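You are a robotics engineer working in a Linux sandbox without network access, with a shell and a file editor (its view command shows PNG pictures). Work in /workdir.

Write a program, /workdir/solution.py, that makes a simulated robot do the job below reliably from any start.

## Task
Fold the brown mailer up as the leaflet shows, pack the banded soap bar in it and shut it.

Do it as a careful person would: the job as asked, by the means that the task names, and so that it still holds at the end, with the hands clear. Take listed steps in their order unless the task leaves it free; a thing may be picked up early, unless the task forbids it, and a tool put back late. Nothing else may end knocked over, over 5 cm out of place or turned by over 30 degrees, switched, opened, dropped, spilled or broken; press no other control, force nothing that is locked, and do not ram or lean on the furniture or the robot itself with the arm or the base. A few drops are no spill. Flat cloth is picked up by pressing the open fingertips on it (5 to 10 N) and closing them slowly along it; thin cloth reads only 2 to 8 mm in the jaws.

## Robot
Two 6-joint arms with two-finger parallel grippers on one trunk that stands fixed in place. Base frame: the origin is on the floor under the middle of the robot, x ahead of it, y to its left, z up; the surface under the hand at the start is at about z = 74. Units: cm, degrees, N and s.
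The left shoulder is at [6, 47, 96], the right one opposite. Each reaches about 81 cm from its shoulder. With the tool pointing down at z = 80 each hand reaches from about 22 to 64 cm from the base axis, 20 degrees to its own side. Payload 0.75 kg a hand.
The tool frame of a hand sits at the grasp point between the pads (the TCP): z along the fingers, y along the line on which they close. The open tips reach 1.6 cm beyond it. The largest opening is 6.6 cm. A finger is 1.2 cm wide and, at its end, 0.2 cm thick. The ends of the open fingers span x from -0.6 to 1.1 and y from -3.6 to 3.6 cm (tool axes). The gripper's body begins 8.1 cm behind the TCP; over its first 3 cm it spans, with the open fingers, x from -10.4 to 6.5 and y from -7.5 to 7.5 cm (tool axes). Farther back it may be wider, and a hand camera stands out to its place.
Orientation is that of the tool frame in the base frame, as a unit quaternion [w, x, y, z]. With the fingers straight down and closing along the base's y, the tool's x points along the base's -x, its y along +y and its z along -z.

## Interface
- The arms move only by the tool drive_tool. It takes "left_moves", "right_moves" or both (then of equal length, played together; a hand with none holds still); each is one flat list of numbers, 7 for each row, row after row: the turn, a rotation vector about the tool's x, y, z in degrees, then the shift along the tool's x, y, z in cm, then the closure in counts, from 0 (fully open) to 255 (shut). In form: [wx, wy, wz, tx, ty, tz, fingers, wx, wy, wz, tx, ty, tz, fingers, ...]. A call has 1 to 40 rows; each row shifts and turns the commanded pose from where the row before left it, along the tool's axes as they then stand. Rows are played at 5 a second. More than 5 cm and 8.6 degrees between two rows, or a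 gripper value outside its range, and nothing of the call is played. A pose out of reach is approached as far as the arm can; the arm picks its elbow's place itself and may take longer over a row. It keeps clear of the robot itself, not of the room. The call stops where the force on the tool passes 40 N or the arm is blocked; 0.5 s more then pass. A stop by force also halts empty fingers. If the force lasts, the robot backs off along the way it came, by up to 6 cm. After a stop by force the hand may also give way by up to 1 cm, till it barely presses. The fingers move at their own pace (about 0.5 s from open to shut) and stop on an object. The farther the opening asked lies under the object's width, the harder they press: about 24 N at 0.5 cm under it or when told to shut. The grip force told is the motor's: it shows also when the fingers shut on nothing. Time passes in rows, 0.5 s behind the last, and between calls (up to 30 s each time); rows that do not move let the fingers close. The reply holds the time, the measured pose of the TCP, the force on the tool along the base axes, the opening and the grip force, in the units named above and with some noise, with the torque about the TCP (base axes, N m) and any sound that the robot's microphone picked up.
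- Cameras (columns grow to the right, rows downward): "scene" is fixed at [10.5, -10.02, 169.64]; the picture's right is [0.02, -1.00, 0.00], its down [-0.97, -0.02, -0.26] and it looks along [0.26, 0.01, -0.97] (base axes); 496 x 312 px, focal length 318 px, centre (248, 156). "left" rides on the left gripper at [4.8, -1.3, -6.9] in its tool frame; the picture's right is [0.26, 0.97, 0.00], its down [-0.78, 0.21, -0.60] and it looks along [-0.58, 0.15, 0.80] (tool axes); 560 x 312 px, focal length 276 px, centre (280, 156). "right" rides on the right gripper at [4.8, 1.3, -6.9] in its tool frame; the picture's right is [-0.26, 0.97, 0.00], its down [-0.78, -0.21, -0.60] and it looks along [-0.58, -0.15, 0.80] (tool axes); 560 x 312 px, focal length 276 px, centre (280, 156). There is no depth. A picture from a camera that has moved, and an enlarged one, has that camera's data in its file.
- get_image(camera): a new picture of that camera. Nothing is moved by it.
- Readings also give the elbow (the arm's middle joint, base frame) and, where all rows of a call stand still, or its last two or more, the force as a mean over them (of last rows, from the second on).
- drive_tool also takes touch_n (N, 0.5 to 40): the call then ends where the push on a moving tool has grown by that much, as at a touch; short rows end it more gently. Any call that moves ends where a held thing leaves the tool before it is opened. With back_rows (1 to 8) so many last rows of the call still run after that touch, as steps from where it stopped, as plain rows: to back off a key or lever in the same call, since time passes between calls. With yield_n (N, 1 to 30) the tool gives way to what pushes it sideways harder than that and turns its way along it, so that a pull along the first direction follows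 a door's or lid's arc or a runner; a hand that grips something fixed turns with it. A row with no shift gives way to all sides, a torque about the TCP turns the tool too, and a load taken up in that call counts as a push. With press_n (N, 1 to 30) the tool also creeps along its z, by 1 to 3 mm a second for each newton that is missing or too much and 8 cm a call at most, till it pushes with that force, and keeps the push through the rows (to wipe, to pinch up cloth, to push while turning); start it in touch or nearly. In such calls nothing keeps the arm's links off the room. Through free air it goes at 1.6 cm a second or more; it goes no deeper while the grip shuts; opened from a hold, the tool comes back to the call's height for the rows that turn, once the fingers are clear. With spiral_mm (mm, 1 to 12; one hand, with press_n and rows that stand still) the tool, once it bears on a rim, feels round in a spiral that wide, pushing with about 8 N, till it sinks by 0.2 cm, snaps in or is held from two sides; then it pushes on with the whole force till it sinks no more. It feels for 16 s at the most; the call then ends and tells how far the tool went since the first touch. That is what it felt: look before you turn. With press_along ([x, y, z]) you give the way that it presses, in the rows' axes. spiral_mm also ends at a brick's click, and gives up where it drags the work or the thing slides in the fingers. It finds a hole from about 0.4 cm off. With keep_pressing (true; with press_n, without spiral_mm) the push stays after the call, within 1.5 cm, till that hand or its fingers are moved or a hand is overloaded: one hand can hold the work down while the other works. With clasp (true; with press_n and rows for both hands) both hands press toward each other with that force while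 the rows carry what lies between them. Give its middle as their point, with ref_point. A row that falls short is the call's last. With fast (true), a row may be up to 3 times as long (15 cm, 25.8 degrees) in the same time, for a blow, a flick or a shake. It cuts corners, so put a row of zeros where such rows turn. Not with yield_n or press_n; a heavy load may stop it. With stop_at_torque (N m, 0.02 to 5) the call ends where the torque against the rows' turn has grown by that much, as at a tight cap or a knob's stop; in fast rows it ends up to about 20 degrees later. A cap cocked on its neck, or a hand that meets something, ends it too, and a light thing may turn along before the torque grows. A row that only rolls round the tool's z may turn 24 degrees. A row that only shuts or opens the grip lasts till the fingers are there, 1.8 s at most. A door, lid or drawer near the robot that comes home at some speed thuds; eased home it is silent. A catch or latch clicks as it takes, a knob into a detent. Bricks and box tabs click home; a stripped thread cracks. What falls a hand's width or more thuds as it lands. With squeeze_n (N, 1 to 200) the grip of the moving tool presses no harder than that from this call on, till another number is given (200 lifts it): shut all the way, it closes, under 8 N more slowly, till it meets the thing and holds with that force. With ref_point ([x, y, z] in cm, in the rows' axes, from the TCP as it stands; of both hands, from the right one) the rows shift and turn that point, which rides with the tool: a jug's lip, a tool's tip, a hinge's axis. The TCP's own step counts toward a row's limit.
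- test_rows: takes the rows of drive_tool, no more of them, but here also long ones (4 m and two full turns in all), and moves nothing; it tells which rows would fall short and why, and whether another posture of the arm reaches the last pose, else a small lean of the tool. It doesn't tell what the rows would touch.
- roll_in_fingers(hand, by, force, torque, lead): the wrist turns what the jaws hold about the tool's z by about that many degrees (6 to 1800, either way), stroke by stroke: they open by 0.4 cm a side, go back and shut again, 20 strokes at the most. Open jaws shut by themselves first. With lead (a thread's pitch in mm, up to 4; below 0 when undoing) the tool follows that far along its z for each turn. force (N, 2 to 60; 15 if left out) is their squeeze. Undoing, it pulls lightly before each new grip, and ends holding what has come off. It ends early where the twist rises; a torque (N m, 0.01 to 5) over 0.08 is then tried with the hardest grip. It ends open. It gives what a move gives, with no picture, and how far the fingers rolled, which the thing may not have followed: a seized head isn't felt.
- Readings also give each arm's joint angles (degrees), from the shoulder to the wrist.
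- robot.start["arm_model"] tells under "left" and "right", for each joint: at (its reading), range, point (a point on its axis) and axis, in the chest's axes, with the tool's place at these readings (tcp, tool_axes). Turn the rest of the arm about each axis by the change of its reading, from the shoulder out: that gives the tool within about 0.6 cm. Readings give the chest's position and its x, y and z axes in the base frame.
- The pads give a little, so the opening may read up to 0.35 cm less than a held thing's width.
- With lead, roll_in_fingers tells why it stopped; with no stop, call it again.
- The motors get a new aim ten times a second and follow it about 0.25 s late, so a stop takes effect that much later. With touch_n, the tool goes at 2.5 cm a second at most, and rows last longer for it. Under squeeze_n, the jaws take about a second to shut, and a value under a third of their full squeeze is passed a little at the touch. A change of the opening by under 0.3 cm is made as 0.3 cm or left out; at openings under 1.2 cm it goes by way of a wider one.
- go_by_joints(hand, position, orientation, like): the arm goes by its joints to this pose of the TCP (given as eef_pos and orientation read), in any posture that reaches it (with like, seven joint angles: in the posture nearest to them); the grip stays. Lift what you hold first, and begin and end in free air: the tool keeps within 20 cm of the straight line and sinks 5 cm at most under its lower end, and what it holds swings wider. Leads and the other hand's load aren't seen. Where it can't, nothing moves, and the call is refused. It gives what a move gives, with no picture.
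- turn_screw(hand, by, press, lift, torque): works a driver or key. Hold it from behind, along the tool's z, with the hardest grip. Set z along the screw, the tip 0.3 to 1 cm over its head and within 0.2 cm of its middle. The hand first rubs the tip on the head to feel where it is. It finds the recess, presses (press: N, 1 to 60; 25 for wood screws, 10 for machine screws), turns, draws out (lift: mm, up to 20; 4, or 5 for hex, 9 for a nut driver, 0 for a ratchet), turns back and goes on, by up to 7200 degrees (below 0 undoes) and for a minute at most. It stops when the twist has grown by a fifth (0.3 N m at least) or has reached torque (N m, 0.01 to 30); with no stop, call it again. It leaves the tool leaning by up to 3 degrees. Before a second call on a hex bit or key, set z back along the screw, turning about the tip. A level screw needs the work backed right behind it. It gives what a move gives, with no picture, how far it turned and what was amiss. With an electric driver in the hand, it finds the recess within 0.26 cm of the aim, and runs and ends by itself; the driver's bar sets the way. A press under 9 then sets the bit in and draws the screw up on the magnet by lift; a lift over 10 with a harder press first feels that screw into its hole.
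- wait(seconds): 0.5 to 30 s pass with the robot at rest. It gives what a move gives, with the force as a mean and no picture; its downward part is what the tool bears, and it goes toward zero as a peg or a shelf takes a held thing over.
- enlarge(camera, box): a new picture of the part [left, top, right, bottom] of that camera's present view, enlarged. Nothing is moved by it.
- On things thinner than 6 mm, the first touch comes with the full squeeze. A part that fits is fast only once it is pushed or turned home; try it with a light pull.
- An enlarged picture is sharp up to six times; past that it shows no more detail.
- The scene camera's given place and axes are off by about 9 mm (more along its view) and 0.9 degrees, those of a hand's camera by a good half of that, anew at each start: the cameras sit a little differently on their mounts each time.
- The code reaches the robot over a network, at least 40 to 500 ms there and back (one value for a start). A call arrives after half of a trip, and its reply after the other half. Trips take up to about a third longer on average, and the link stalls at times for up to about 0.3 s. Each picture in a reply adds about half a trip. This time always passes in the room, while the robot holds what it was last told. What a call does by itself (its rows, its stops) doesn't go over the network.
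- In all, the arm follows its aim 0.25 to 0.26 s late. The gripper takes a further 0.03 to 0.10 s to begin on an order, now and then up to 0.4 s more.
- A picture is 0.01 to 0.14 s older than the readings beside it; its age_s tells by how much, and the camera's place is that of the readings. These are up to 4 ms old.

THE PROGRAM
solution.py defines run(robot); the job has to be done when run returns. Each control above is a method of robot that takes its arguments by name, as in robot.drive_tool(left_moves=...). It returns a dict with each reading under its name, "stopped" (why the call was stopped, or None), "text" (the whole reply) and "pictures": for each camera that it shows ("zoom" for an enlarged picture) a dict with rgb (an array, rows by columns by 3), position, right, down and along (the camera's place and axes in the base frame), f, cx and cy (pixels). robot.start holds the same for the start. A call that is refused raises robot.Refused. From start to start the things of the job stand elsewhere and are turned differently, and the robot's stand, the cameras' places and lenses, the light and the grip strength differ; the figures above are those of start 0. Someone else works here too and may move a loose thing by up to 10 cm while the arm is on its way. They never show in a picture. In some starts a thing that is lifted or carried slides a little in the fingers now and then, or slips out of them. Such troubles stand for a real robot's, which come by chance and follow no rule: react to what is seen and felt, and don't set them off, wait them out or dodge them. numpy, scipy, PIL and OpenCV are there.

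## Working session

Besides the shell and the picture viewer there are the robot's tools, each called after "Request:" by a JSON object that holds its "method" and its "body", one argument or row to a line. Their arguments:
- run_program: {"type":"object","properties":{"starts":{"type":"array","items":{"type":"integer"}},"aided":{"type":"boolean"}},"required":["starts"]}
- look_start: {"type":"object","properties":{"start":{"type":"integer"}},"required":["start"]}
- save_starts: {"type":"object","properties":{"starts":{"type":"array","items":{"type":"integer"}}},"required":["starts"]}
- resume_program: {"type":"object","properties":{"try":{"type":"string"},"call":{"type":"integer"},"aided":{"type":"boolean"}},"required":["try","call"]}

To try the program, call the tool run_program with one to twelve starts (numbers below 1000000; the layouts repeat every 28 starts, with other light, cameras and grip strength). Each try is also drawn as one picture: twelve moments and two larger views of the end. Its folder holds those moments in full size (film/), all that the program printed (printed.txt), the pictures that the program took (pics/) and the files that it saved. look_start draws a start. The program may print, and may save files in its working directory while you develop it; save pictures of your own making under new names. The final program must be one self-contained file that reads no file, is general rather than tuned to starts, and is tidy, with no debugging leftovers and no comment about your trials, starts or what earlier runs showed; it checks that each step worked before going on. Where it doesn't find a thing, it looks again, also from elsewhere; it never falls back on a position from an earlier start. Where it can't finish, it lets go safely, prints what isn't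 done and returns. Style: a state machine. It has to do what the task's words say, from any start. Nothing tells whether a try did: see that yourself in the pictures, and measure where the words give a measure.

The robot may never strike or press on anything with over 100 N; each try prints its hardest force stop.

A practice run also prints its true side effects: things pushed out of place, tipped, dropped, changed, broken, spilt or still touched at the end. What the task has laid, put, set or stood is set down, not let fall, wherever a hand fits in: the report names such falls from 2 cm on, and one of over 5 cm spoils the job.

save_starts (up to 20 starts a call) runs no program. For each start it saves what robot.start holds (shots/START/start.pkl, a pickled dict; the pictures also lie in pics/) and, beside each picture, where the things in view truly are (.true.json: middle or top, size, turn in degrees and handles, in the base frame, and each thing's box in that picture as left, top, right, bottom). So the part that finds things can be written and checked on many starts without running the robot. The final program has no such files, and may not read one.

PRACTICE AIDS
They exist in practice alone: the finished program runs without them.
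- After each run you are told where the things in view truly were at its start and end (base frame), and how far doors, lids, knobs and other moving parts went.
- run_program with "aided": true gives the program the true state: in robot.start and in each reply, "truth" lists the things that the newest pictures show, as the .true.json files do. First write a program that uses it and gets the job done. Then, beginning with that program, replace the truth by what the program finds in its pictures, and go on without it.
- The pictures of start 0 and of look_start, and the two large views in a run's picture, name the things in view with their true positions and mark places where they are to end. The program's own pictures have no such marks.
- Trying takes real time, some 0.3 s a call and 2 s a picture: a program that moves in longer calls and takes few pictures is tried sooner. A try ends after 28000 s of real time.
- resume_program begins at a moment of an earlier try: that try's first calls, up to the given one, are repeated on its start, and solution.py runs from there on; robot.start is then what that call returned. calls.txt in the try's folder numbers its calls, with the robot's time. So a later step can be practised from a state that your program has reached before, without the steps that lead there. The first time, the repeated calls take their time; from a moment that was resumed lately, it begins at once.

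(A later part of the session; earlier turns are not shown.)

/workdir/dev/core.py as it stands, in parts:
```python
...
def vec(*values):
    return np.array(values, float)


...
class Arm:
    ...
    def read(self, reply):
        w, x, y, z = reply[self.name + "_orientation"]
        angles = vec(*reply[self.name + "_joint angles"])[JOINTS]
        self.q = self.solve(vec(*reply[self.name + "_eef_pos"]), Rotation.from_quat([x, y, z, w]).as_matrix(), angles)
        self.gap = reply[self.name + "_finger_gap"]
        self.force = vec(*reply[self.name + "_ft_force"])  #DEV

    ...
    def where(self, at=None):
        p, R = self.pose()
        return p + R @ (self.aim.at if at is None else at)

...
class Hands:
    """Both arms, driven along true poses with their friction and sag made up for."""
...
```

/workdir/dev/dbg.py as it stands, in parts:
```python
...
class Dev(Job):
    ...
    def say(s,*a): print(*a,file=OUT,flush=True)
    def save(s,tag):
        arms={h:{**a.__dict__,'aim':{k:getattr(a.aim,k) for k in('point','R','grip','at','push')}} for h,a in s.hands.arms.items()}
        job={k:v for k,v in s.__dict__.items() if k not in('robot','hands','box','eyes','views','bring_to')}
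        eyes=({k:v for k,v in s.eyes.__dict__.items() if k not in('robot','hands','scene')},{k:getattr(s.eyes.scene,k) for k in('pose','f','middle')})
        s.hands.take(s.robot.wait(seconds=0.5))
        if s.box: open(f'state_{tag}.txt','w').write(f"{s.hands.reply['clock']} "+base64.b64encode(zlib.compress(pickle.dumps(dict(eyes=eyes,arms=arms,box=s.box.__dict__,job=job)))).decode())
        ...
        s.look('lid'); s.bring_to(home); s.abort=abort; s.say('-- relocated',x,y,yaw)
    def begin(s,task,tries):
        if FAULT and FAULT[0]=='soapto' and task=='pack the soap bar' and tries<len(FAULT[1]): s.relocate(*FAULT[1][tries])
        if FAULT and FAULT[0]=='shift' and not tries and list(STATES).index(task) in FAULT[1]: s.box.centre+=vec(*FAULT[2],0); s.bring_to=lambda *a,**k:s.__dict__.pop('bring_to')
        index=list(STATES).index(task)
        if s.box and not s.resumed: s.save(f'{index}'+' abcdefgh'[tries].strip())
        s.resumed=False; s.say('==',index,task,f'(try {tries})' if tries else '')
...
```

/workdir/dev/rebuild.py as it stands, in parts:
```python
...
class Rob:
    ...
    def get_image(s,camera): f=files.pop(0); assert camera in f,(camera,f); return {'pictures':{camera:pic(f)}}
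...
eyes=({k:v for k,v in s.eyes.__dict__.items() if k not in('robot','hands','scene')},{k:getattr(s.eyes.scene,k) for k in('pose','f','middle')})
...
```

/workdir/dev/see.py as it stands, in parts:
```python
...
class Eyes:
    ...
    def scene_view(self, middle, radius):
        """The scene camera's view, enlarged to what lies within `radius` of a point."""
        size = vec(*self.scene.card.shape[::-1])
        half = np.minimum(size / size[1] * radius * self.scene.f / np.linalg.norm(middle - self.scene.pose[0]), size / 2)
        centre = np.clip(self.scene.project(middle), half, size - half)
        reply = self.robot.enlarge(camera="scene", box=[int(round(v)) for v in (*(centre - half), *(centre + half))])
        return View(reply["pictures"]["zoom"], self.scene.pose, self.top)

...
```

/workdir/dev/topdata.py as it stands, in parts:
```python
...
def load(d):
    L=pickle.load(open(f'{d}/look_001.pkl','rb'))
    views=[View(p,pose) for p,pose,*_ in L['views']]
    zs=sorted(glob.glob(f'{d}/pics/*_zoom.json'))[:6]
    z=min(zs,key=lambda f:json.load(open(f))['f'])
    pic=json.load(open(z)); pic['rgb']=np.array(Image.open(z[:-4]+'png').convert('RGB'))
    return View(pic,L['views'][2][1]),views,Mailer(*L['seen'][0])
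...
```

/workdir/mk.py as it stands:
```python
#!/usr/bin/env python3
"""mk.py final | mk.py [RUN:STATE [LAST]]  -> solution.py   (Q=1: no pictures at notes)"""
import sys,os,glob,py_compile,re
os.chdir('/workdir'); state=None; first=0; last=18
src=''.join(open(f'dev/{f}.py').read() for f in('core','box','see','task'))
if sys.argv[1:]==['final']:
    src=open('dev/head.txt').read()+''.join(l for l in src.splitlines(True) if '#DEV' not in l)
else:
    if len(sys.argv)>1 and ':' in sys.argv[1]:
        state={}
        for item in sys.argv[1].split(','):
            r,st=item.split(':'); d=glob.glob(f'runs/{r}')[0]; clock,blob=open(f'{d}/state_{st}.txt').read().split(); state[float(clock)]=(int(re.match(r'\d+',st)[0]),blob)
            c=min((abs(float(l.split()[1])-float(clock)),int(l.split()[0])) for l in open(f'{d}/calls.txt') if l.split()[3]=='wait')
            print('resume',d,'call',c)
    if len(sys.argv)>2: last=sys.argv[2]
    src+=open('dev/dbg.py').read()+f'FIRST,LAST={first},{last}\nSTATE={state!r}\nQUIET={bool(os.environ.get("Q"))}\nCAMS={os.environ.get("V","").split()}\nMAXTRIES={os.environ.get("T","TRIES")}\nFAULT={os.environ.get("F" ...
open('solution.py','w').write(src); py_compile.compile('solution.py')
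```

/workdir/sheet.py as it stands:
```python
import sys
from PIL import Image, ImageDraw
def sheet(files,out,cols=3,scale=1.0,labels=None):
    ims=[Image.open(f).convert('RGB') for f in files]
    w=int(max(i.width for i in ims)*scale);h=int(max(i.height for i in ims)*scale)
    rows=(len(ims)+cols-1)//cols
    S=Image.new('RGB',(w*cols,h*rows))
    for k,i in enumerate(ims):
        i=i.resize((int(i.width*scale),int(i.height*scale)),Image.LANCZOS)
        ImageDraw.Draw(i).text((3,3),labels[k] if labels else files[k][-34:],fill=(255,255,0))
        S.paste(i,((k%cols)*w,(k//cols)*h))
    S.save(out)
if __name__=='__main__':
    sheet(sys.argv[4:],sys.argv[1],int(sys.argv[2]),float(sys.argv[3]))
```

```bash
cd /workdir; F=""; G=""; for n in 432 433 434 436 437 438 439 440 441 442 491 503; do F="$F $(ls runs/155_start$n/pics/*_left.png | tail -5 | head -1)"; G="$G $(ls runs/155_start$n/pics/*_zoom.png | tail -1)"; done; python3 sheet.py /tmp/a.png 4 0.62 $F; python3 sheet.py /tmp/b.png 4 0.7 $G; ls runs/155_start441/pics/*.png | sed 's/.*\///; s/.png//' | awk -F_ '$1>425 && $1<560' | tr '\n' ' '
```

```text
429_left 430_right 431_zoom 432_zoom 434_right 440_right 458_left 459_right 460_zoom 461_zoom 466_left 467_right 468_zoom 475_left 476_right 477_zoom 479_right 484_right 489_left 490_right 491_zoom 498_left 499_right 501_zoom 507_left 508_right 509_zoom 512_left 513_right 514_zoom 520_left 521_right 522_zoom 529_left 530_right 531_zoom 544_left 545_right 546_zoom 551_left 552_right 553_zoom 
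```

View /tmp/a.png

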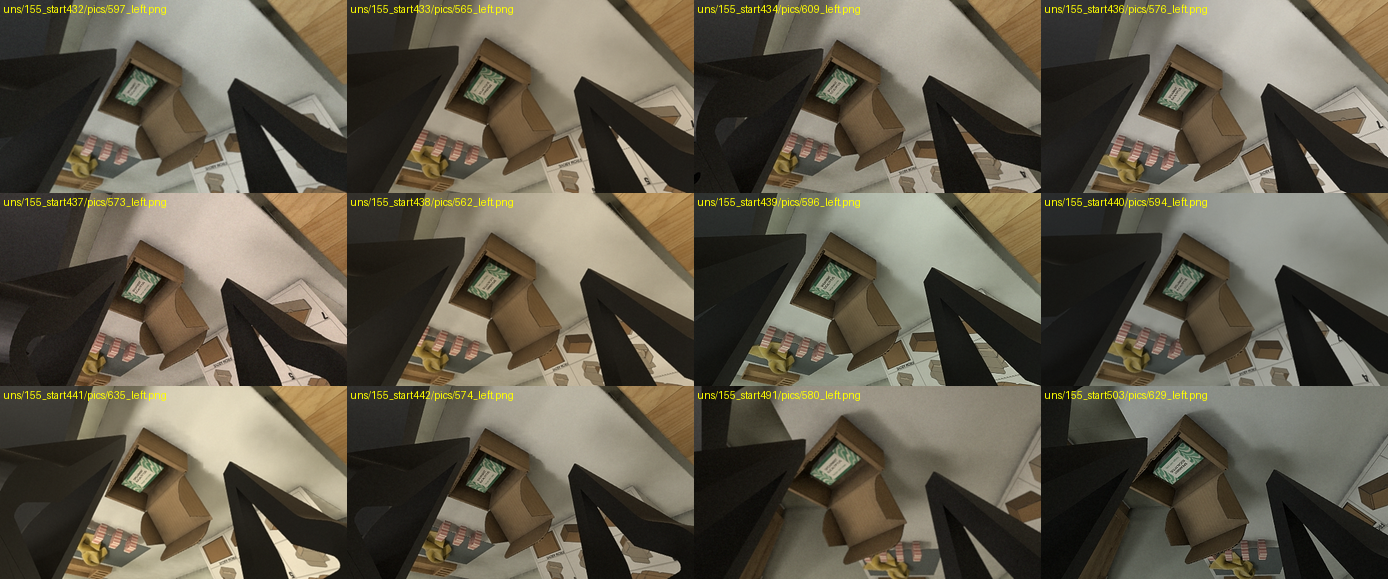

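View /tmp/b.png

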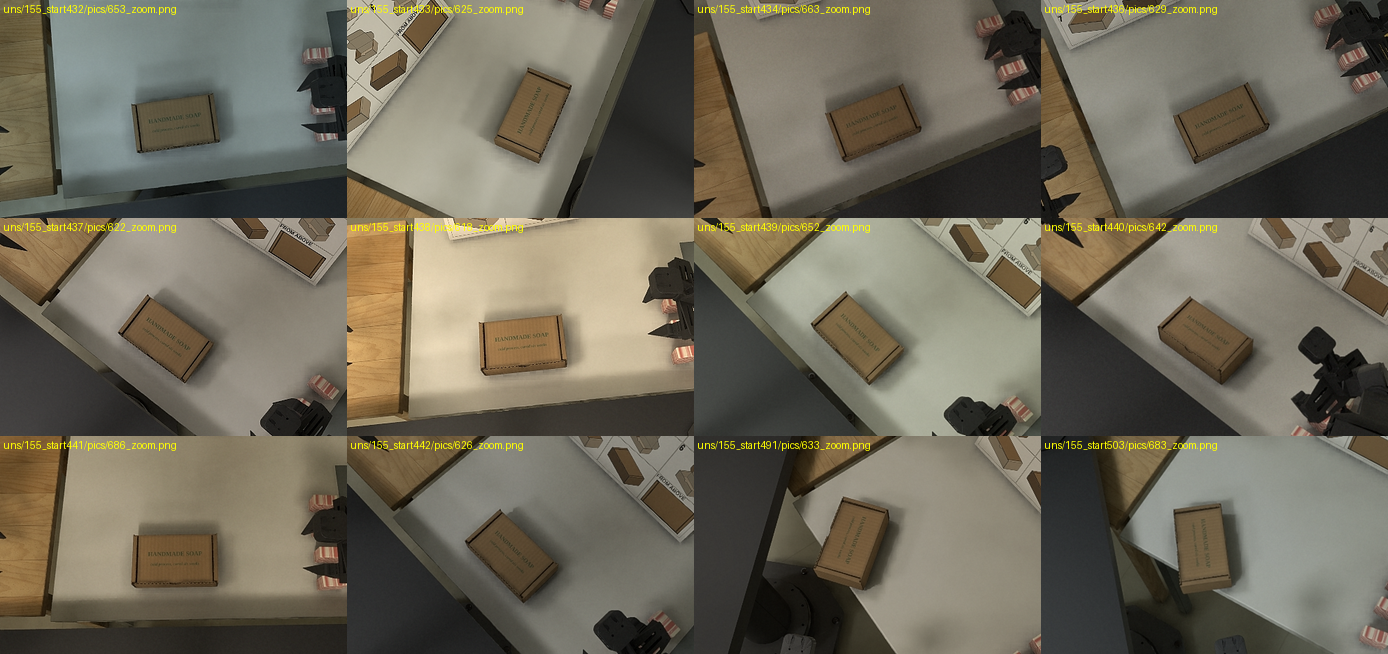

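```bash
cd /workdir; P=runs/155_start441/pics; python3 sheet.py /tmp/a.png 3 0.8 $P/432_zoom.png $P/434_right.png $P/440_right.png $P/458_left.png $P/459_right.png $P/461_zoom.png  $P/477_zoom.png $P/479_right.png $P/484_right.png; sed -n 395,432p runs/155_start441/calls.txt | awk '{printf "%s %s %s | ", $1,$2,$4}'; echo; ls runs/155_start503/pics/*.png | sed 's/.*\///; s/.png//' | awk -F_ '$1>415 && $1<570' | tr '\n' ' '; for r in runs/151_start475 runs/151_start463 runs/146_start447 runs/153_start435; do ls -d $r; done
```

```text
395 911.3 go_by_joints | 396 914.3 drive_tool | 397 915.7 drive_tool | 398 917.5 drive_tool | 399 920.3 drive_tool | 400 922.4 drive_tool | 401 925.1 drive_tool | 402 927.2 drive_tool | 403 928.2 go_by_joints | 404 929.2 go_by_joints | 405 930.6 drive_tool | 406 930.9 get_image | 407 931.5 get_image | 408 931.9 enlarge | 409 933.6 enlarge | 410 940.2 drive_tool | 411 942.6 drive_tool | 412 944.0 drive_tool | 413 945.4 drive_tool | 414 945.7 get_image | 415 946.1 get_image | 416 946.6 enlarge | 417 949.2 drive_tool | 418 952.2 drive_tool | 419 954.3 drive_tool | 420 957.1 drive_tool | 421 963.5 drive_tool | 422 963.8 get_image | 423 964.2 get_image | 424 964.7 enlarge | 425 969.1 drive_tool | 426 969.4 get_image | 427 971.6 drive_tool | 428 974.0 drive_tool | 429 975.4 drive_tool | 430 976.8 drive_tool | 431 977.1 get_image | 432 979.2 drive_tool | 
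417_left 418_right 419_zoom 422_left 423_right 424_zoom 441_left 442_right 443_zoom 446_left 447_right 448_zoom 462_left 463_right 464_zoom 465_zoom 467_right 476_right 482_left 483_right 484_zoom 493_left 494_right 495_zoom 501_left 502_right 503_zoom 509_left 510_right 511_zoom 527_left 528_right 529_zoom 537_left 538_right 539_zoom 558_left 559_right 560_zoom runs/151_start475
runs/151_start463
runs/153_start435ls: cannot access 'runs/146_start447': No such file or directory
```

View /tmp/a.png

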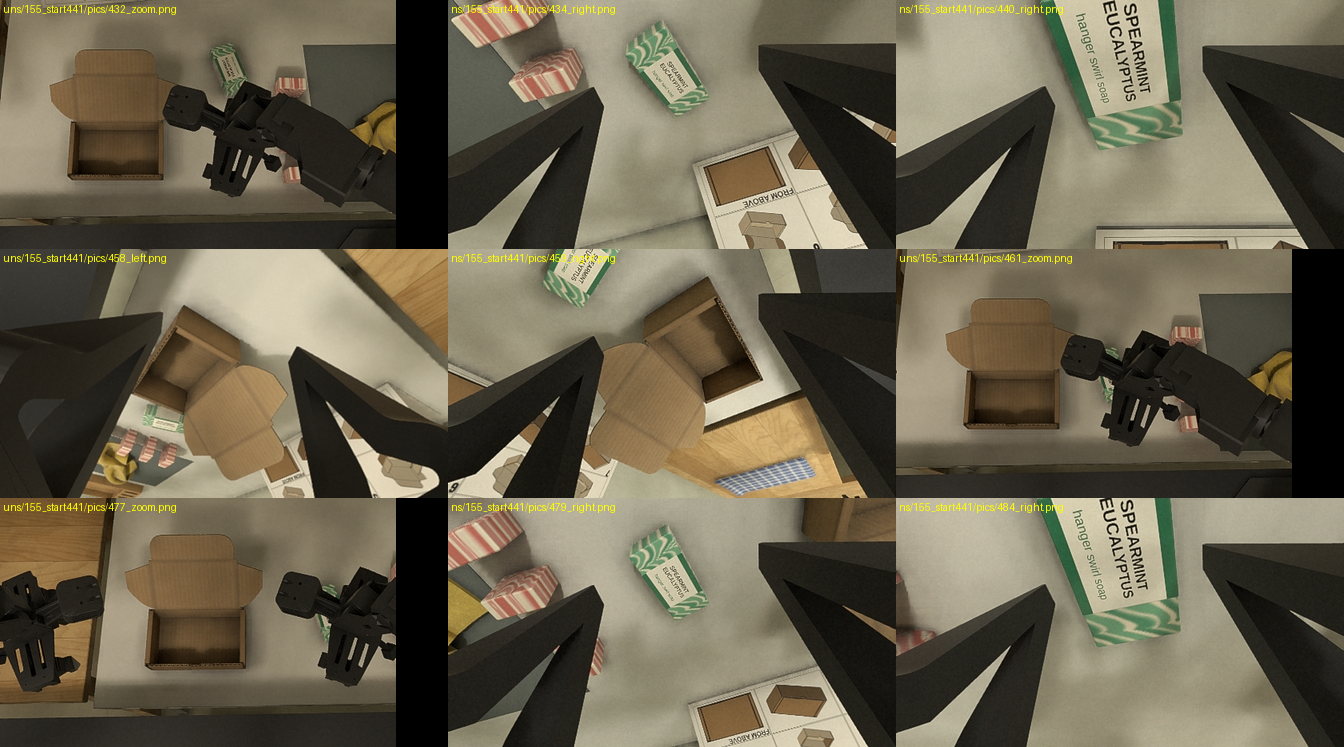

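```bash
cd /workdir; P=runs/155_start503/pics; python3 sheet.py /tmp/a.png 3 0.8 $P/465_zoom.png $P/467_right.png $P/476_right.png $P/462_left.png $P/482_left.png $P/501_left.png $P/000_scene.png $P/483_right.png $P/484_zoom.png; sed -n 400,450p runs/155_start503/calls.txt | awk '{printf "%s %s %s | ", $1,$2,$4}'; cat dev/soapplan.py
```

```text
400 857.5 drive_tool | 401 859.0 drive_tool | 402 863.8 drive_tool | 403 865.6 drive_tool | 404 869.8 drive_tool | 405 873.4 wait | 406 875.9 drive_tool | 407 878.2 drive_tool | 408 880.3 drive_tool | 409 883.0 drive_tool | 410 889.1 drive_tool | 411 889.3 get_image | 412 889.6 get_image | 413 889.9 enlarge | 414 891.3 enlarge | 415 894.8 drive_tool | 416 894.9 get_image | 417 898.2 drive_tool | 418 900.5 drive_tool | 419 902.0 drive_tool | 420 903.4 drive_tool | 421 904.6 drive_tool | 422 906.0 drive_tool | 423 907.2 drive_tool | 424 908.6 drive_tool | 425 908.8 get_image | 426 910.8 drive_tool | 427 913.1 drive_tool | 428 914.6 drive_tool | 429 918.9 drive_tool | 430 919.1 get_image | 431 919.4 get_image | 432 919.7 enlarge | 433 923.0 drive_tool | 434 926.5 drive_tool | 435 927.8 drive_tool | 436 929.1 drive_tool | 437 930.4 drive_tool | 438 931.9 drive_tool | 439 933.1 drive_tool | 440 934.5 drive_tool | 441 934.6 get_image | 442 934.9 get_image | 443 935.2 enlarge | 444 938.7 drive_tool | 445 940.4 drive_tool | 446 942.1 drive_tool | 447 947.2 drive_tool | 448 949.3 drive_tool | 449 949.5 get_image | 450 949.8 get_image | import sys,pickle
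exec(''.join(open(f'/workdir/dev/{f}.py').read() for f in('core','box','see','task','coll')))
np.set_printoptions(precision=1,suppress=True,linewidth=200)
class Rob: start=pickle.load(open('/workdir/shots/5/start.pkl','rb'))
FOLDS={**locked_folds('left'),**locked_folds('right'),'lid':-43}
LOG=[]
def _follow(h,rows,last,free,dwell,**o):
    for name,t in rows.items():
        a=h[name]; a.aim,a.goal=last[name],t[-1][0]; a.q=a.goal.copy(); a.gap=5.1
        if name=='right': LOG.extend((r[0],job.box,job.phase) for r in t)
Hands._follow=_follow; Hands.settle=lambda *a:0
def find_soap(v): return job.true if job.visible<=0 else setattr(job,'visible',job.visible-1)
def soap_in_place(*a): return True
class J(Job):
    say=note=soap=lambda *a,**k:0
    def confirm(s,hidden=False): s.phase='z'
    def bring_to(s,place): s.box=Mailer(*place,FOLDS)
    def draw_nearer(s,soap,pull): s.phase='d'; s.true=Job.draw_nearer(s,soap,pull); s.phase='l'; return s.true
    def take_soap(s,soap): s.phase='t'; r=Job.take_soap(s,soap); s.phase='c'; return r
job=J(Rob()); A=job.hands['right']; job.eyes.scene_view=job.eyes.hand_view=lambda *a:0; job.views=[0]
def clear(q,box,BW):
    W=arm_world(A,q,5.1); best=3.0
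    for k,P in W.items():
        for n,C in BW.items():
            if (P.min(0)-C.max(0)).max()>best or (C.min(0)-P.max(0)).max()>best: continue
            best=min(best,hull_dist(P,C))
    return best
def case(slant,xy,yaw,hidden=0):
    job.eyes.top=Top(45,24.5,-2.75) if slant else Top(0,19.5,23.5); A.stretch=56.3 if slant else 58.3
    job.box=Mailer(*job.site(PACKING),FOLDS); job.true=Soap(vec(*xy,74),yaw,SOAP,0.1); job.visible=hidden; job.phase='p'; job.park(); LOG.clear(); job.phase='l'
    try: job.pack_soap()
    except Trouble: return 'TRB'+job.phase+'   '
    BW={}; best=(3.0,' ')
    for q,box,ph in LOG[::2]:
        if ph=='z': break
        if id(box) not in BW: BW[id(box)]={k:v for k,v in box_world(box).items() if k in('lid','tuck','right wing','right outer','back')}
        best=min(best,(clear(q,box,BW[id(box)]),ph))
    q=np.array([l[0] for l in LOG]); far=max(np.linalg.norm(A.chain(v)[3][4]-A.points[1]) for v in q)
    return f"{best[0]*10:2.0f}{best[1]}{q[:,4].min():3.0f}{'!' if far>58.5 else 'd' if any(l[2]=='d' for l in LOG) else ' '}"
if __name__=='__main__':
    from multiprocessing import Pool
    for slant,yaw,xs,ys,hid in eval(sys.argv[1]):
        print('slant',slant,'yaw',yaw,'hidden',hid,'(clearance mm, phase, least q5)   y=',ys)
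        with Pool(4) as p: r=p.starmap(case,[(slant,(x,y),yaw,hid) for x in xs for y in ys])
        for i,x in enumerate(xs): print(f'x={x}',' | '.join(r[i*len(ys):][:len(ys)]))
```

View /tmp/a.png

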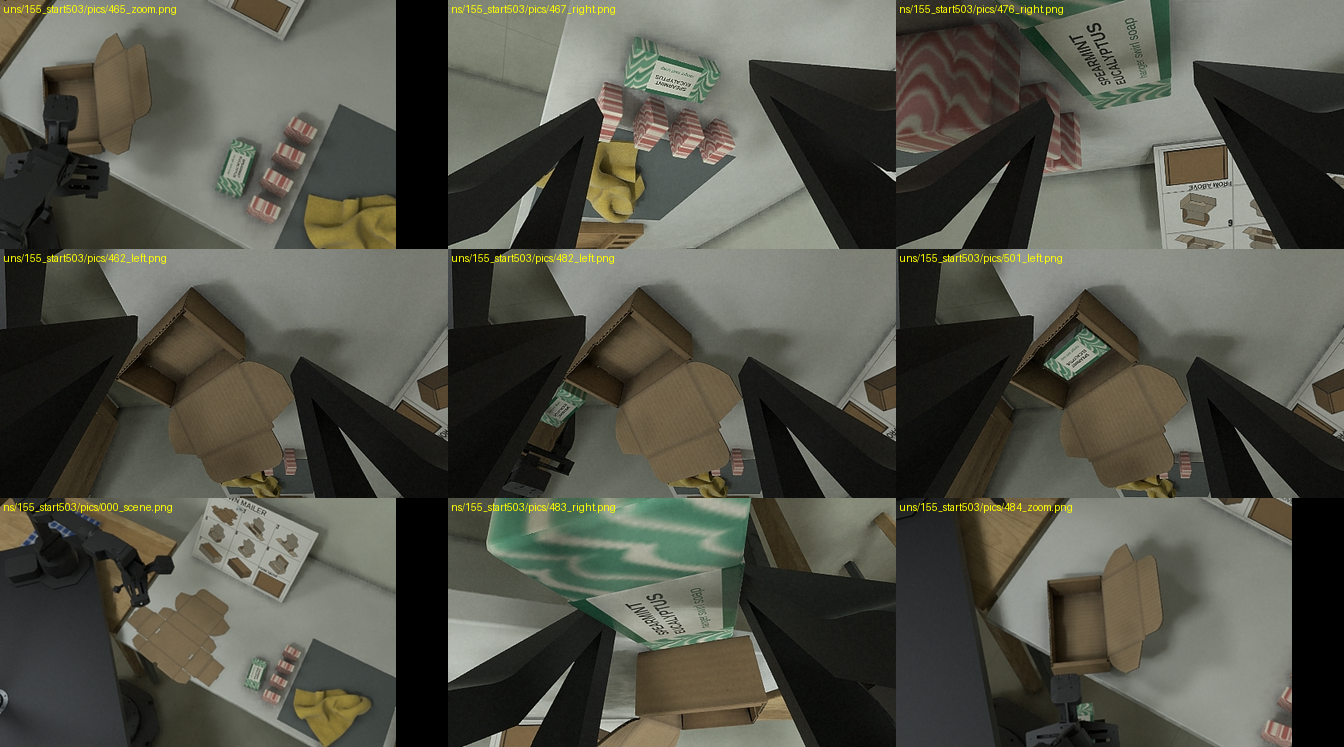

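Request:
{"method": "save_starts", "body": {
  "starts": [503]
}}

```text
shots/503: start.pkl, pics/000_scene.true.json, pics/000_right.true.json, pics/000_left.true.json
```

```bash
cd /workdir; cat dev/coll.py; python3 - <<'E'
import json,glob
for f in glob.glob('/workdir/shots/27/pics/000_scene.true.json'):
    j=json.load(open(f)); j=j if isinstance(j,list) else j.get('things',j)
    for t in j:
        if 'soap' in t['name']: print(t)
E
grep -n "def leaned" -A22 dev/core.py; grep -n "def travel" -A40 dev/core.py
```

```text
# ---- clearance checks (development)
from scipy.spatial import ConvexHull
import itertools
def _box(x,y,z): return np.array(list(itertools.product(x,y,z)),float)
def hand_parts(name,gap):
    g=gap/2; P={}
    for s in (1,-1):
        P[f'finger{s:+d}']=np.vstack([_box((-.15,1.05),(s*g,s*(g+.2)),(1.6,)),_box((-3.7,2.5),(s*(g+.4),s*(g+2.9)),(-5.3,)),_box((-3,1.5),(s*(g+.4),s*(g+2.6)),(-7.8,))])
    P['rail']=_box((-3,2.5),(-7.5,7.5),(-7.8,-10.6)); P['motor']=_box((-4.4,3.2),(-3.5,3.5),(-9,-21))
    P['dummy']=_box((-11,-4),(-2.4,2.4),(-8.3,-13.3)); c=-1.3*SIDE[name]; P['cam']=_box((2.5,6.5),(c-1.4,c+1.4),(-6.5,-9.7))
    return P
from scipy.optimize import nnls
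def hull_dist(A,B):
    D=(A[:,None]-B[None]).reshape(-1,3); lam,_=nnls(np.vstack([D.T,np.full(len(D),1e3)]),np.array([0,0,0,1e3]))
    return float(np.linalg.norm(lam@D/lam.sum()))
def arm_world(arm,q,gap):
    p,R=arm.pose(q); W={k:v@R.T+p for k,v in hand_parts(arm.name,gap).items()}
    _,_,ax,pt=arm.chain(q+arm.offsets); wr=p-20*R[:,2]; el=pt[2]+arm.shift
    u=unit(wr-el); a=ax[2]; b=cross(u,a); W['forearm']=np.array([c+i*2.8*a+j*2.8*b for c in (el,wr+2*u) for i in(1,-1) for j in (1,-1)])
    return W
ROOM={'beam':_box((-10,17),(-70,70),(76,83.3)),'table':_box((19,80),(-80,23),(70,74)),'leaflet':np.array([(x,y,z) for y in(-20,18) for x,z in((62,74),(72,99),(82,74))],float),
      'wood':_box((18,62),(24,80),(70,75.1)),'guests':_box((25.5,46),(-40,-34.3),(74,79.4))}
def box_world(m):
    return {k:np.array([m.point(x,y,z,k) for x,y in PANELS[k][3] for z in (0,CARD)]) for k in PANELS}
def clearances(H,m,qs,gaps,moving,extra={}):
    W={h:arm_world(H[h],qs[h],gaps[h]) for h in HANDS}; B=box_world(m) if m else {}; out={}
    def test(key,A,C):
        if (A.min(0)-C.max(0)).max()>2.5 or (C.min(0)-A.max(0)).max()>2.5: return
        out[key]=min(out.get(key,9),hull_dist(A,C))
    for h in moving:
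        for k,A in W[h].items():
            for n,C in {**ROOM,**extra}.items():
                if n=='table':
                    if not k.startswith('finger'): out[f'{h[0]}.{k}/table']=A[:,2].min()-TABLE
                else: test(f'{h[0]}.{k}/{n}',A,C)
            for n,C in B.items():
                if C[:,2].max()>TABLE+0.5: test(f'{h[0]}.{k}/{n}',A,C)
    for k,A in W['left'].items():
        for n,C in W['right'].items(): test(f'l.{k}/r.{n}',A,C)
    return out
def draw_state(H,m,qs,gaps,extra={},size=420):
    objs=[(v,(150,150,150)) for k,v in ROOM.items() if k!='table']+[(v,(60,200,60)) for v in extra.values()]+[(v,(60,120,190)) for v in box_world(m).values()]
    for h,c in (('left',(200,60,40)),('right',(40,40,200))): objs+=[(v,c) for v in arm_world(H[h],qs[h],gaps[h]).values()]
    ims=[]; c0=m.centre+[3,0,10]; sc=size/64
    for u,v in (((0,-1,0),(-1,0,0)),((0,-1,0),(0,0,-1)),((1,0,0),(0,0,-1))):
        im=np.full((size,size,3),255,np.uint8); Mx=np.array([u,v],float).T
        if v[2]: cv2.line(im,(0,int(size/2+10*sc)),(size,int(size/2+10*sc)),(0,0,0),1)
        for A,c in objs: cv2.polylines(im,[cv2.convexHull(((A-c0)@Mx*sc+size/2).astype(np.int32))],True,c,1,cv2.LINE_AA)
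        ims.append(im if not v[2] else im[int(size*.2):int(size*.7)])
    return np.hstack([ims[0],np.vstack(ims[1:])[:size]])
{'name': 'banded soap bar', 'centre': [64.4, -12.1, 75.5], 'size': [10.5, 5.1, 3.0], 'yaw': -128.0, 'tilt': 0, 'foot_top_z': [74.0, 77.0], 'box': [279, 208, 317, 248]}
219:    def leaned(self, point, R, at=TIP):
220-        """Tool axes tipped just enough for a far point to be reached, rather in the plane of the pads than across it."""
221-        lever = -20 * UP - at
222-        for _ in range(12):
223-            wrist = point + R @ lever - self.shift - self.points[1]
224-            reach = np.linalg.norm(wrist)
225-            excess = reach - min(self.stretch, 60.6 * cos(12 - np.degrees(np.arcsin(wrist[2] / reach))) if wrist[2] < 0 else np.inf)
226-            if excess < 0.02:
227-                break
228-            slope = np.radians(cross(lever, wrist @ R / reach))
229-            way = slope * (0.15, 1, 0)
230-            R = R @ turn(-way * min(excess / (way @ slope), 4 / np.linalg.norm(way)))
231-        return R
232-
233-    def readings_for(self, aim, near=None):
234-        """Joint readings that bring the hand to an aim."""
235-        R = self.leaned(aim.point, aim.R, aim.at)
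236-        p = aim.point - R @ aim.at
237-        seed = self.posture(p - self.shift, R) if near is None else near + self.offsets
238-        q = self.solve(p - self.shift, R, seed) - self.offsets
239-        beyond = (q < self.limits[:, 0] + 2) | (q > self.limits[:, 1] - 2)
240-        if beyond.any() or np.linalg.norm(self.pose(q)[0] - p) > 0.1:
241-            raise Trouble(f"the {self.name} hand does not reach {np.round(p, 1)}")
379:    def travel(self, ways):
380-        """Swing each named hand through its aims by the joints."""
381-        ways = {name: [way] if isinstance(way, Aim) else list(way) for name, way in ways.items()}
382-        rows, last = {name: [] for name in ways}, {name: self[name].aim for name in ways}
383-        q = {name: self[name].goal for name in ways}
384-        for i in range(max(len(way) for way in ways.values())):
385-            legs, count = {}, 1
386-            for name, way in ways.items():
387-                arm, a, b = self[name], last[name], way[min(i, len(way) - 1)]
388-                last[name] = b = b.but(grip=a.grip) if b.grip is None else b
389-                legs[name] = (q[name], arm.readings_for(b), a.grip, b)
390-                q[name] = legs[name][1]
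391-                poses = [arm.chain(v)[:2] for v in np.linspace(*legs[name][:2], 9)]
392-                for (p0, R0), (p1, R1) in zip(poses, poses[1:]):
393-                    count = max(count, 8 * np.linalg.norm(p1 - p0) / 3.0, 8 * np.linalg.norm(rotvec(R0.T @ R1)) / 6.5)
394-            count = int(np.ceil(count))
395-            for name, (begin, end, grip, b) in legs.items():
396-                rows[name] += [(begin + (end - begin) * f, b.at, np.zeros(3), grip + (b.grip - grip) * f)
397-                               for f in np.arange(1, count + 1) / count]
398-        self._follow(rows, last, True, 1)
399-
400-    def settle(self, *names):
401-        """Bring hands that stand in free air onto their aims. Nothing is learnt from a hand that something holds up."""
402-        biases = {name: self[name].bias.copy() for name in names}
403-        for count in range(6):
404-            off = [name for name in names if 0.12 < np.linalg.norm(self[name].miss()) < (np.inf if count < 3 else 0.5)]
405-            if not off:
406-                break
407-            self.move({name: self[name].aim for name in off})
408-        for name in names:
409-            if np.linalg.norm(self[name].miss()) > 0.5:
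410-                print("held up", name, self[name].miss(), self.reply["clock"])  #DEV
411-                self[name].bias = biases[name]
```

```bash
cd /workdir; python3 dev/rebuild.py 155_start503 467 | sed -n 3,5p; python3 - <<'E'
p='/workdir/dev/dbg.py'; s=open(p).read()
s=s.replace('''    def begin(s,task,tries):
''','''    def watch_guests(s):
        real=Hands._follow
        def spy(h,rows,*a,**k):
            real(h,rows,*a,**k)
            if 'right' in rows and h['right'].where()[0]>48:
                s.robot.truth=[]; s.n+=1; v=s.eyes.scene_view(vec(66,-15,76),14); Image.fromarray(v.raw[0]['rgb']).save(f'v_{s.n:03d}.png')
                Image.fromarray(s.robot.get_image(camera='right')['pictures']['right']['rgb']).save(f'v_{s.n:03d}r.png')
                G=sorted({(*t['centre'][:2],t['yaw'],t['tilt']) for t in s.robot.truth if t['name']=='guest soap'})
                s.say('   w',s.n,h['right'].where().round(1),h['right'].gap,G[:3],[t['size'] for t in s.robot.truth if t['name']=='guest soap'][:1] if s.n<4 else '')
        Hands._follow=spy
    def begin(s,task,tries):
        if FAULT==('watch',) and task=='pack the soap bar' and not tries: s.watch_guests()
''')
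open(p,'w').write(s)
E
Q=1 F="('watch',)" ./mk.py 155_start503:12 12 | tail -1
```

```text
   calibrated [39.47  8.02 34.9 ] [11, 11]
   top Top(angle=45, near=24.5, left=-1.0)
467 [38.02 41.58 54.25 -5.79 67.67 40.29] [ 54.38 -12.09  92.15] [ 0.23  0.11 -0.97] Soap(centre=array([ 64.49, -11.66,  74.  ]), yaw=51.59052004766673, size=array([10.5,  5.1,  3. ]), miss=0.07162847792928698)
resume runs/155_start503 call (208.8, 110)
```

Request:
{"method": "resume_program", "body": {
  "try": "155_start503",
  "call": 410,
  "aided": true
}}

```text
start 503: the program ran to its end; ended at 963 s after 68 calls; force stops 0; side effects: none; picture: runs/157_start503/film.png
truly, at the start (base frame, cm): brown mailer middle [39.6, 7.7, 74.1], turned -55.0 degrees; banded soap bar middle [64.4, -12.1, 75.5], turned -128.0 degrees; brown mailer inside top [40.0, 7.9, 74.3], turned -55.0 degrees; brown mailer left outer wall middle [33.0, 17.2, 74.1], turned to -0.0 degrees (shut 90.0, open 0.0); brown mailer left front ear middle [27.1, 12.1, 74.1], turned to -0.0 degrees (shut 90.0, open 0.0); brown mailer left wall top middle [31.2, 19.7, 74.1], turned to -0.0 degrees (shut 90.0, open 0.0); brown mailer left inner wall middle [29.5, 22.2, 74.1], turned to -0.0 degrees (shut 90.0, open 0.0); brown mailer front wall middle [33.2, 3.2, 74.1], turned to 0.0 degrees (shut 90.0, open 0.0); brown mailer left back ear middle [39.9, 20.9, 74.1], turned to 0.0 degrees (shut 90.0, open 0.0); brown mailer back wall middle [46.1, 12.2, 74.1], turned to -0.0 degrees (shut 90.0, open 0.0); brown mailer left lid wing middle [47.0, 24.6, 74.1], turned to 0.0 degrees (shut 90.0, open 0.0); brown mailer right front ear middle [39.4, -5.6, 74.1], turned to -0.0 degrees (shut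 90.0, open 0.0); brown mailer lid middle [52.5, 16.6, 74.1], turned to -0.0 degrees (shut 90.0, open 0.0); brown mailer right outer wall middle [46.2, -1.8, 74.1], turned to -0.0 degrees (shut 90.0, open 0.0); brown mailer right back ear middle [52.1, 3.3, 74.1], turned to 0.0 degrees (shut 90.0, open 0.0); brown mailer right wall top middle [48.0, -4.4, 74.1], turned to -0.0 degrees (shut 90.0, open 0.0)
truly, at the end (base frame, cm): brown mailer middle [35.9, 8.3, 74.1], turned -100.0 degrees; banded soap bar middle [36.2, 9.3, 75.8], turned -101.0 degrees; brown mailer inside top [36.3, 8.2, 74.3], turned -100.0 degrees; brown mailer right lid wing middle [42.6, -2.8, 83.5], turned to 1.2 degrees (shut 90.0, open 0.0); brown mailer left wall top middle [37.4, 16.7, 79.7], turned to 80.5 degrees (shut 90.0, open 0.0); brown mailer right wall top middle [34.4, -0.1, 79.7], turned to 81.7 degrees (shut 90.0, open 0.0); brown mailer left lid wing middle [46.1, 16.3, 83.4], turned to 0.1 degrees (shut 90.0, open 0.0); brown mailer left front ear middle [34.5, 17.2, 76.8], turned to 89.4 degrees (shut 90.0, open 0.0); brown mailer left outer wall middle [37.5, 17.0, 76.9], turned to 89.6 degrees (shut 90.0, open 0.0); brown mailer left inner wall middle [37.4, 16.3, 77.1], turned to 98.7 degrees (shut 90.0, open 0.0); brown mailer right outer wall middle [34.3, -0.4, 76.9], turned to 89.5 degrees (shut 90.0, open 0.0); brown mailer right inner wall middle [34.4, 0.3, 77.1], turned to 97.5 degrees (shut 90.0, open 0.0); brown mailer left back ear middle [40.3, 16.1, 76.8], turned to 89.4 degrees (shut 90.0, open 0.0); brown mailer tuck flap middle [49.1, 5.9, 88.9], turned to 0.5 degrees (shut 90.0, open 0.0); brown mailer lid middle [44.3, 6.7, 83.4], turned to -40.5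 degrees (shut 90.0, open 0.0); brown mailer front wall middle [30.8, 9.2, 76.9], turned to 89.0 degrees (shut 90.0, open 0.0)
truly, parts that move: brown mailer left outer wall turns from 90 (shut) to 0 (open) degrees: -0 at the start, -0 to 90.5 on the way, 89.6 at the end; brown mailer left front ear turns from 90 (shut) to 0 (open) degrees: -0 at the start, -8.7 to 150 on the way, 89.4 at the end; brown mailer left wall top turns from 90 (shut) to 0 (open) degrees: -0 at the start, -0 to 96.6 on the way, 80.5 at the end; brown mailer left inner wall turns from 90 (shut) to 0 (open) degrees: -0 at the start, -0 to 111.4 on the way, 98.7 at the end; brown mailer front wall turns from 90 (shut) to 0 (open) degrees: 0 at the start, 0 to 138.9 on the way, 89 at the end; brown mailer left back ear turns from 90 (shut) to 0 (open) degrees: 0 at the start, -25 to 143.5 on the way, 89.4 at the end; brown mailer back wall turns from 90 (shut) to 0 (open) degrees: -0 at the start, -0 to 146.9 on the way, 88.9 at the end; brown mailer left lid wing turns from 90 (shut) to 0 (open) degrees: 0 at the start, 0 to 0.1 on the way, 0.1 at the end
```

```bash
cd /workdir; ./mk.py final; cat $(ls -d runs/*_start503 | tail -1)/out.txt | cut -c1-220
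```

```text
[1] look 892s [36.   8.6 -9.8] fit 0.92 back=89 front=89 lid=-42 | off [-0.2  0.3  0.2]  
== 12 pack the soap bar 
   w 2 [ 64.2 -12.4  75. ] 6.6 [(66.3, -21.4, -42.0, 0), (70.6, -17.1, -47.0, 0), (74.8, -12.9, -43.0, 0)] [[5.4, 2.4, 5.4]]
   soap [ 64.54 -11.97  74.  ] Soap(centre=array([ 64.51, -11.67,  74.  ]), yaw=52.104944720259425, size=array([10.5,  5.1,  3. ]), miss=0.06560125601358903) (array([  64.4,  -12.1, -128. ]), 75.5, 0)
   w 3 [ 64.5 -11.9  85.8] 6.3 [(66.3, -21.4, -42.0, 0), (70.6, -17.1, -47.0, 0), (74.8, -12.9, -43.0, 0)] [[5.4, 2.4, 5.4]]
   w 4 [ 64.4 -11.7  77.9] 6.3 [(66.3, -21.4, -42.0, 0), (70.6, -17.1, -47.0, 0), (74.8, -12.9, -43.0, 0)] 
   w 5 [ 64.5 -11.6  78. ] 6.3 [(66.3, -21.4, -42.0, 0), (70.6, -17.1, -47.0, 0), (74.8, -12.9, -43.0, 0)] 
   w 6 [ 64.3 -11.8  77.8] 6.3 [(66.3, -21.4, -42.0, 0), (70.6, -17.1, -47.0, 0), (74.8, -12.9, -43.0, 0)] 
   w 7 [ 64.5 -11.6  78.1] 6.3 [(66.3, -21.4, -42.0, 0), (70.6, -17.1, -47.0, 0), (74.8, -12.9, -43.0, 0)] 
   w 8 [ 64.4 -11.8  78. ] 6.3 [(66.3, -21.4, -42.0, 0), (70.6, -17.1, -47.0, 0), (74.8, -12.9, -43.0, 0)] 
   w 9 [ 64.5 -11.6  78.1] 6.3 [(66.3, -21.4, -42.0, 0), (70.6, -17.1, -47.0, 0), (74.8, -12.9, -43.0, 0)] 
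   w 10 [ 64.3 -11.6  77.8] 6.3 [(66.3, -21.4, -42.0, 0), (70.6, -17.1, -47.0, 0), (74.8, -12.9, -43.0, 0)] 
   w 11 [ 64.5 -11.5  75.7] 6.3 [(66.3, -21.4, -42.0, 0), (70.6, -17.1, -47.0, 0), (74.8, -12.9, -43.0, 0)] 
   w 12 [ 64.7 -11.5  75.8] 5.06 [(66.3, -21.4, -42.0, 0), (70.6, -17.1, -47.0, 0), (74.8, -12.9, -43.0, 0)] 
   w 13 [ 64.3 -11.8  75.8] 5.04 [(66.3, -21.4, -42.0, 0), (70.6, -17.1, -47.0, 0), (74.8, -12.9, -43.0, 0)] 
   gap 5.04
   gap 5.04
   confirm [ 0.01 -0.02 -0.  ] 0.91
   gap 5.04
   gap 5.04
   confirm [-0.01 -0.05 -0.09] 0.81
   gap 5.04
  . down r miss [-0.   0.1  0.6] F [-3 -4  3] gap 5.04
[14] look 960s [ 35.7   8.6 -10.4] fit 0.93 back=89 front=89 lid=-41 | off [-0.2  0.3 -0.4]  
RESULT 13 963s
```

```bash
cd /workdir; python3 - <<'E'
p='/workdir/dev/dbg.py'; s=open(p).read()
s=s.replace('''        def spy(h,rows,*a,**k):
            real(h,rows,*a,**k)
            if 'right' in rows and h['right'].where()[0]>48:
''','''        def spy(h,rows,*a,**k):
            if FAULT[1] and len(s.route)==2 and len(rows.get('right',()))>4:
                t=rows['right']
                for i in range(4): spy(h,{'right':t[i:i+1]},*a,**k)
                rows={'right':t[4:]}
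            real(h,rows,*a,**k)
            if 'right' in rows and 1<=len(s.route)<=2:
''').replace("FAULT==('watch',)","FAULT and FAULT[0]=='watch'")
open(p,'w').write(s)
E
Q=1 F="('watch',1)" ./mk.py 155_start503:12 12 | tail -1; sed -n 270,378p dev/core.py
```

```text
resume runs/155_start503 call (208.8, 110)
        return self.arms[name]

    def take(self, reply):
        self.reply = reply
        self.clicks += "click" in reply.get("heard", "")
        for arm in self.arms.values():
            arm.read(reply)

    def _trace(self, ways, step):
        """Joint readings, tool point, push and closure for every row of the ways."""
        rows = {name: [] for name in ways}
        last = {name: self[name].aim for name in ways}
        q = {name: self[name].goal for name in ways}
        for i in range(max(len(way) for way in ways.values())):
            legs, count = {}, 1
            for name, way in ways.items():
                a, b = last[name], way[min(i, len(way) - 1)]
                b = b.but(grip=a.grip) if b.grip is None else b
                begin, swing = a.tcp + a.R @ b.at, rotvec(a.R.T @ b.R)
                legs[name], last[name] = (a, b, begin, swing), b
                count = max(count, np.linalg.norm(b.point - begin) / step, np.linalg.norm(swing) / min(6.5, 6 * step),
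                            np.linalg.norm(b.push - a.push) / 8)
            count = int(np.ceil(count - 1e-6))
            for name, (a, b, begin, swing) in legs.items():
                for f in np.arange(1, count + 1) / count:
                    q[name] = self[name].readings_for(b.but(point=begin + (b.point - begin) * f, R=a.R @ turn(swing * f)), q[name])
                    rows[name].append((q[name], b.at, a.push + (b.push - a.push) * f, a.grip + (b.grip - a.grip) * f))
        return rows, last

    def _shorten(self, commands):
        """The same commands with rows put in wherever one would step too far."""
        short = {name: [] for name in commands}
        last = {name: self[name].command for name in commands}
        for row in zip(*commands.values()):
            steps = {name: (p - last[name][0], rotvec(last[name][1].T @ R), grip) for name, (p, R, grip) in zip(commands, row)}
            count = int(max(max(np.linalg.norm(shift) / 4.8, np.linalg.norm(swing) / 8.4) for shift, swing, _ in steps.values())) + 1
            for name, (shift, swing, grip) in steps.items():
                p, R = last[name]
                short[name] += [(p + shift * f, R @ turn(swing * f), grip) for f in np.arange(1, count + 1) / count]
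                last[name] = short[name][-1][:2]
        return short

    def _play(self, commands, **options):
        """Send commanded poses (p, R, closure), as many for each hand, as rows."""
        commands = self._shorten(commands)
        first, count = 0, len(next(iter(commands.values())))
        while first < count:
            moves, end = {}, min(first + 40, count)
            for name, poses in commands.items():
                (p0, R0), flat = self[name].command, []
                for p, R, grip in poses[first:end]:
                    flat += [*rotvec(R0.T @ R), *(R0.T @ (p - p0)), grip]
                    p0, R0 = p, R
                moves[name + "_moves"] = [float(v) for v in flat]
            self.take(self.robot.drive_tool(**moves, **options))
            stop = self.reply["stopped"] or ""
            row = re.search(r"row (\d+).*held thing left", stop)     # card that gives way between the fingers stops a call too
            first = min(first + max(int(row[1]), 1), end) if row else end
            for name, poses in commands.items():
                self[name].command = poses[first - 1][:2]
            short = "out of reach" in self.reply["text"]
            if short or stop and not (row and self.agree()):
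                for arm in self.arms.values():
                    arm.command = arm.chain(arm.q)[:2]
                if short:
                    self.agree()
                raise Trouble(stop or "a pose was out of reach")

    def agree(self):
        """Make the robot's commanded poses the ones kept here (a stop resets those of both hands); tells whether it could."""
        try:
            for name in HANDS:
                p, R = self[name].command
                x, y, z, w = map(float, Rotation.from_matrix(R).as_quat())
                self.take(self.robot.go_by_joints(hand=name, position=[float(v) for v in p], orientation=[w, x, y, z]))
        except self.robot.Refused:
            return False
        return True

    def slacken(self):
        """Stop pushing, and take the places where the hands are for their aims."""
        for arm in self.arms.values():
            arm.rest()
        self.move({name: self[name].aim for name in HANDS}, free=False)

    def _follow(self, rows, last, free, dwell, **options):
        commands, slip = {}, {}
        for name, trace in rows.items():
            arm, poses = self[name], []
            before, slip[name] = arm.q if free else arm.goal, np.zeros(6)
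            for q, at, push, grip in trace:
                slip[name] = np.clip(slip[name] + (q - before) / 0.05, -1, 1)
                rest, before = q + arm.bias + arm.give(q, at, push), q
                poses.append((*arm.chain(rest + arm.friction * slip[name])[:2], grip))
            commands[name] = poses + poses[-1:] * dwell + [(*arm.chain(rest)[:2], grip)]
        self._play(commands, **options)
        for name, trace in rows.items():
            arm = self[name]
            arm.aim, arm.goal = last[name], trace[-1][0]
            if free:
                short = np.clip(arm.goal - arm.q, -1.0, 1.0)
                arm.bias += 0.35 * short
                arm.friction = np.clip(arm.friction + 0.15 * short * slip[name], 0.3 * FRICTION, 2.5 * FRICTION)

    def move(self, ways, step=2.5, free=True, dwell=1, **options):
        """Move each named hand straight through its aims, `step` cm a row. In free air the miss is learnt."""
        ways = {name: [way] if isinstance(way, Aim) else list(way) for name, way in ways.items()}
        self._follow(*self._trace(ways, step), free, dwell, **options)
```

Request:
{"method": "resume_program", "body": {
  "try": "155_start503",
  "call": 410,
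  "aided": true
}}

```text
start 503: the program ran to its end; ended at 952 s after 53 calls; force stops 0; side effects: none; picture: runs/158_start503/film.png
truly, at the start (base frame, cm): brown mailer middle [39.6, 7.7, 74.1], turned -55.0 degrees; banded soap bar middle [64.4, -12.1, 75.5], turned -128.0 degrees; brown mailer inside top [40.0, 7.9, 74.3], turned -55.0 degrees; brown mailer left outer wall middle [33.0, 17.2, 74.1], turned to -0.0 degrees (shut 90.0, open 0.0); brown mailer left front ear middle [27.1, 12.1, 74.1], turned to -0.0 degrees (shut 90.0, open 0.0); brown mailer left wall top middle [31.2, 19.7, 74.1], turned to -0.0 degrees (shut 90.0, open 0.0); brown mailer left inner wall middle [29.5, 22.2, 74.1], turned to -0.0 degrees (shut 90.0, open 0.0); brown mailer front wall middle [33.2, 3.2, 74.1], turned to 0.0 degrees (shut 90.0, open 0.0); brown mailer left back ear middle [39.9, 20.9, 74.1], turned to 0.0 degrees (shut 90.0, open 0.0); brown mailer back wall middle [46.1, 12.2, 74.1], turned to -0.0 degrees (shut 90.0, open 0.0); brown mailer left lid wing middle [47.0, 24.6, 74.1], turned to 0.0 degrees (shut 90.0, open 0.0); brown mailer right front ear middle [39.4, -5.6, 74.1], turned to -0.0 degrees (shut 90.0, open 0.0); brown mailer lid middle [52.5, 16.6, 74.1], turned to -0.0 degrees (shut 90.0, open 0.0); brown mailer right outer wall middle [46.2, -1.8, 74.1], turned to -0.0 degrees (shut 90.0, open 0.0); brown mailer right back ear middle [52.1, 3.3, 74.1], turned to 0.0 degrees (shut 90.0, open 0.0); brown mailer right wall top middle [48.0, -4.4, 74.1], turned to -0.0 degrees (shut 90.0, open 0.0)
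truly, at the end (base frame, cm): brown mailer middle [35.9, 8.3, 74.1], turned -101.0 degrees; banded soap bar middle [36.1, 9.2, 75.8], turned -101.0 degrees; brown mailer inside top [36.3, 8.2, 74.3], turned -101.0 degrees; brown mailer right lid wing middle [42.6, -2.8, 83.4], turned to 1.2 degrees (shut 90.0, open 0.0); brown mailer left wall top middle [37.4, 16.7, 79.7], turned to 80.5 degrees (shut 90.0, open 0.0); brown mailer right wall top middle [34.3, -0.1, 79.7], turned to 81.7 degrees (shut 90.0, open 0.0); brown mailer left lid wing middle [46.1, 16.2, 83.4], turned to 0.1 degrees (shut 90.0, open 0.0); brown mailer left front ear middle [34.5, 17.2, 76.8], turned to 89.4 degrees (shut 90.0, open 0.0); brown mailer left outer wall middle [37.5, 17.0, 76.9], turned to 89.6 degrees (shut 90.0, open 0.0); brown mailer left inner wall middle [37.4, 16.3, 77.1], turned to 98.7 degrees (shut 90.0, open 0.0); brown mailer right outer wall middle [34.3, -0.4, 76.9], turned to 89.5 degrees (shut 90.0, open 0.0); brown mailer right inner wall middle [34.4, 0.3, 77.1], turned to 97.5 degrees (shut 90.0, open 0.0); brown mailer left back ear middle [40.3, 16.1, 76.8], turned to 89.4 degrees (shut 90.0, open 0.0); brown mailer tuck flap middle [49.2, 5.8, 88.9], turned to 0.5 degrees (shut 90.0, open 0.0); brown mailer lid middle [44.3, 6.7, 83.4], turned to -40.8 degrees (shut 90.0, open 0.0); brown mailer front wall middle [30.8, 9.2, 76.9], turned to 89.0 degrees (shut 90.0, open 0.0)
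truly, parts that move: brown mailer left outer wall turns from 90 (shut) to 0 (open) degrees: -0 at the start, -0 to 89.6 on the way, 89.6 at the end; brown mailer left front ear turns from 90 (shut) to 0 (open) degrees: -0 at the start, -0 to 89.4 on the way, 89.4 at the end; brown mailer left wall top turns from 90 (shut) to 0 (open) degrees: -0 at the start, -0 to 80.5 on the way, 80.5 at the end; brown mailer left inner wall turns from 90 (shut) to 0 (open) degrees: -0 at the start, -0 to 98.7 on the way, 98.7 at the end; brown mailer front wall turns from 90 (shut) to 0 (open) degrees: 0 at the start, 0 to 89.1 on the way, 89 at the end; brown mailer left back ear turns from 90 (shut) to 0 (open) degrees: 0 at the start, 0 to 89.4 on the way, 89.4 at the end; brown mailer back wall turns from 90 (shut) to 0 (open) degrees: -0 at the start, -0 to 89.1 on the way, 88.8 at the end; brown mailer left lid wing turns from 90 (shut) to 0 (open) degrees: 0 at the start, 0 to 0.1 on the way, 0.1 at the end
```

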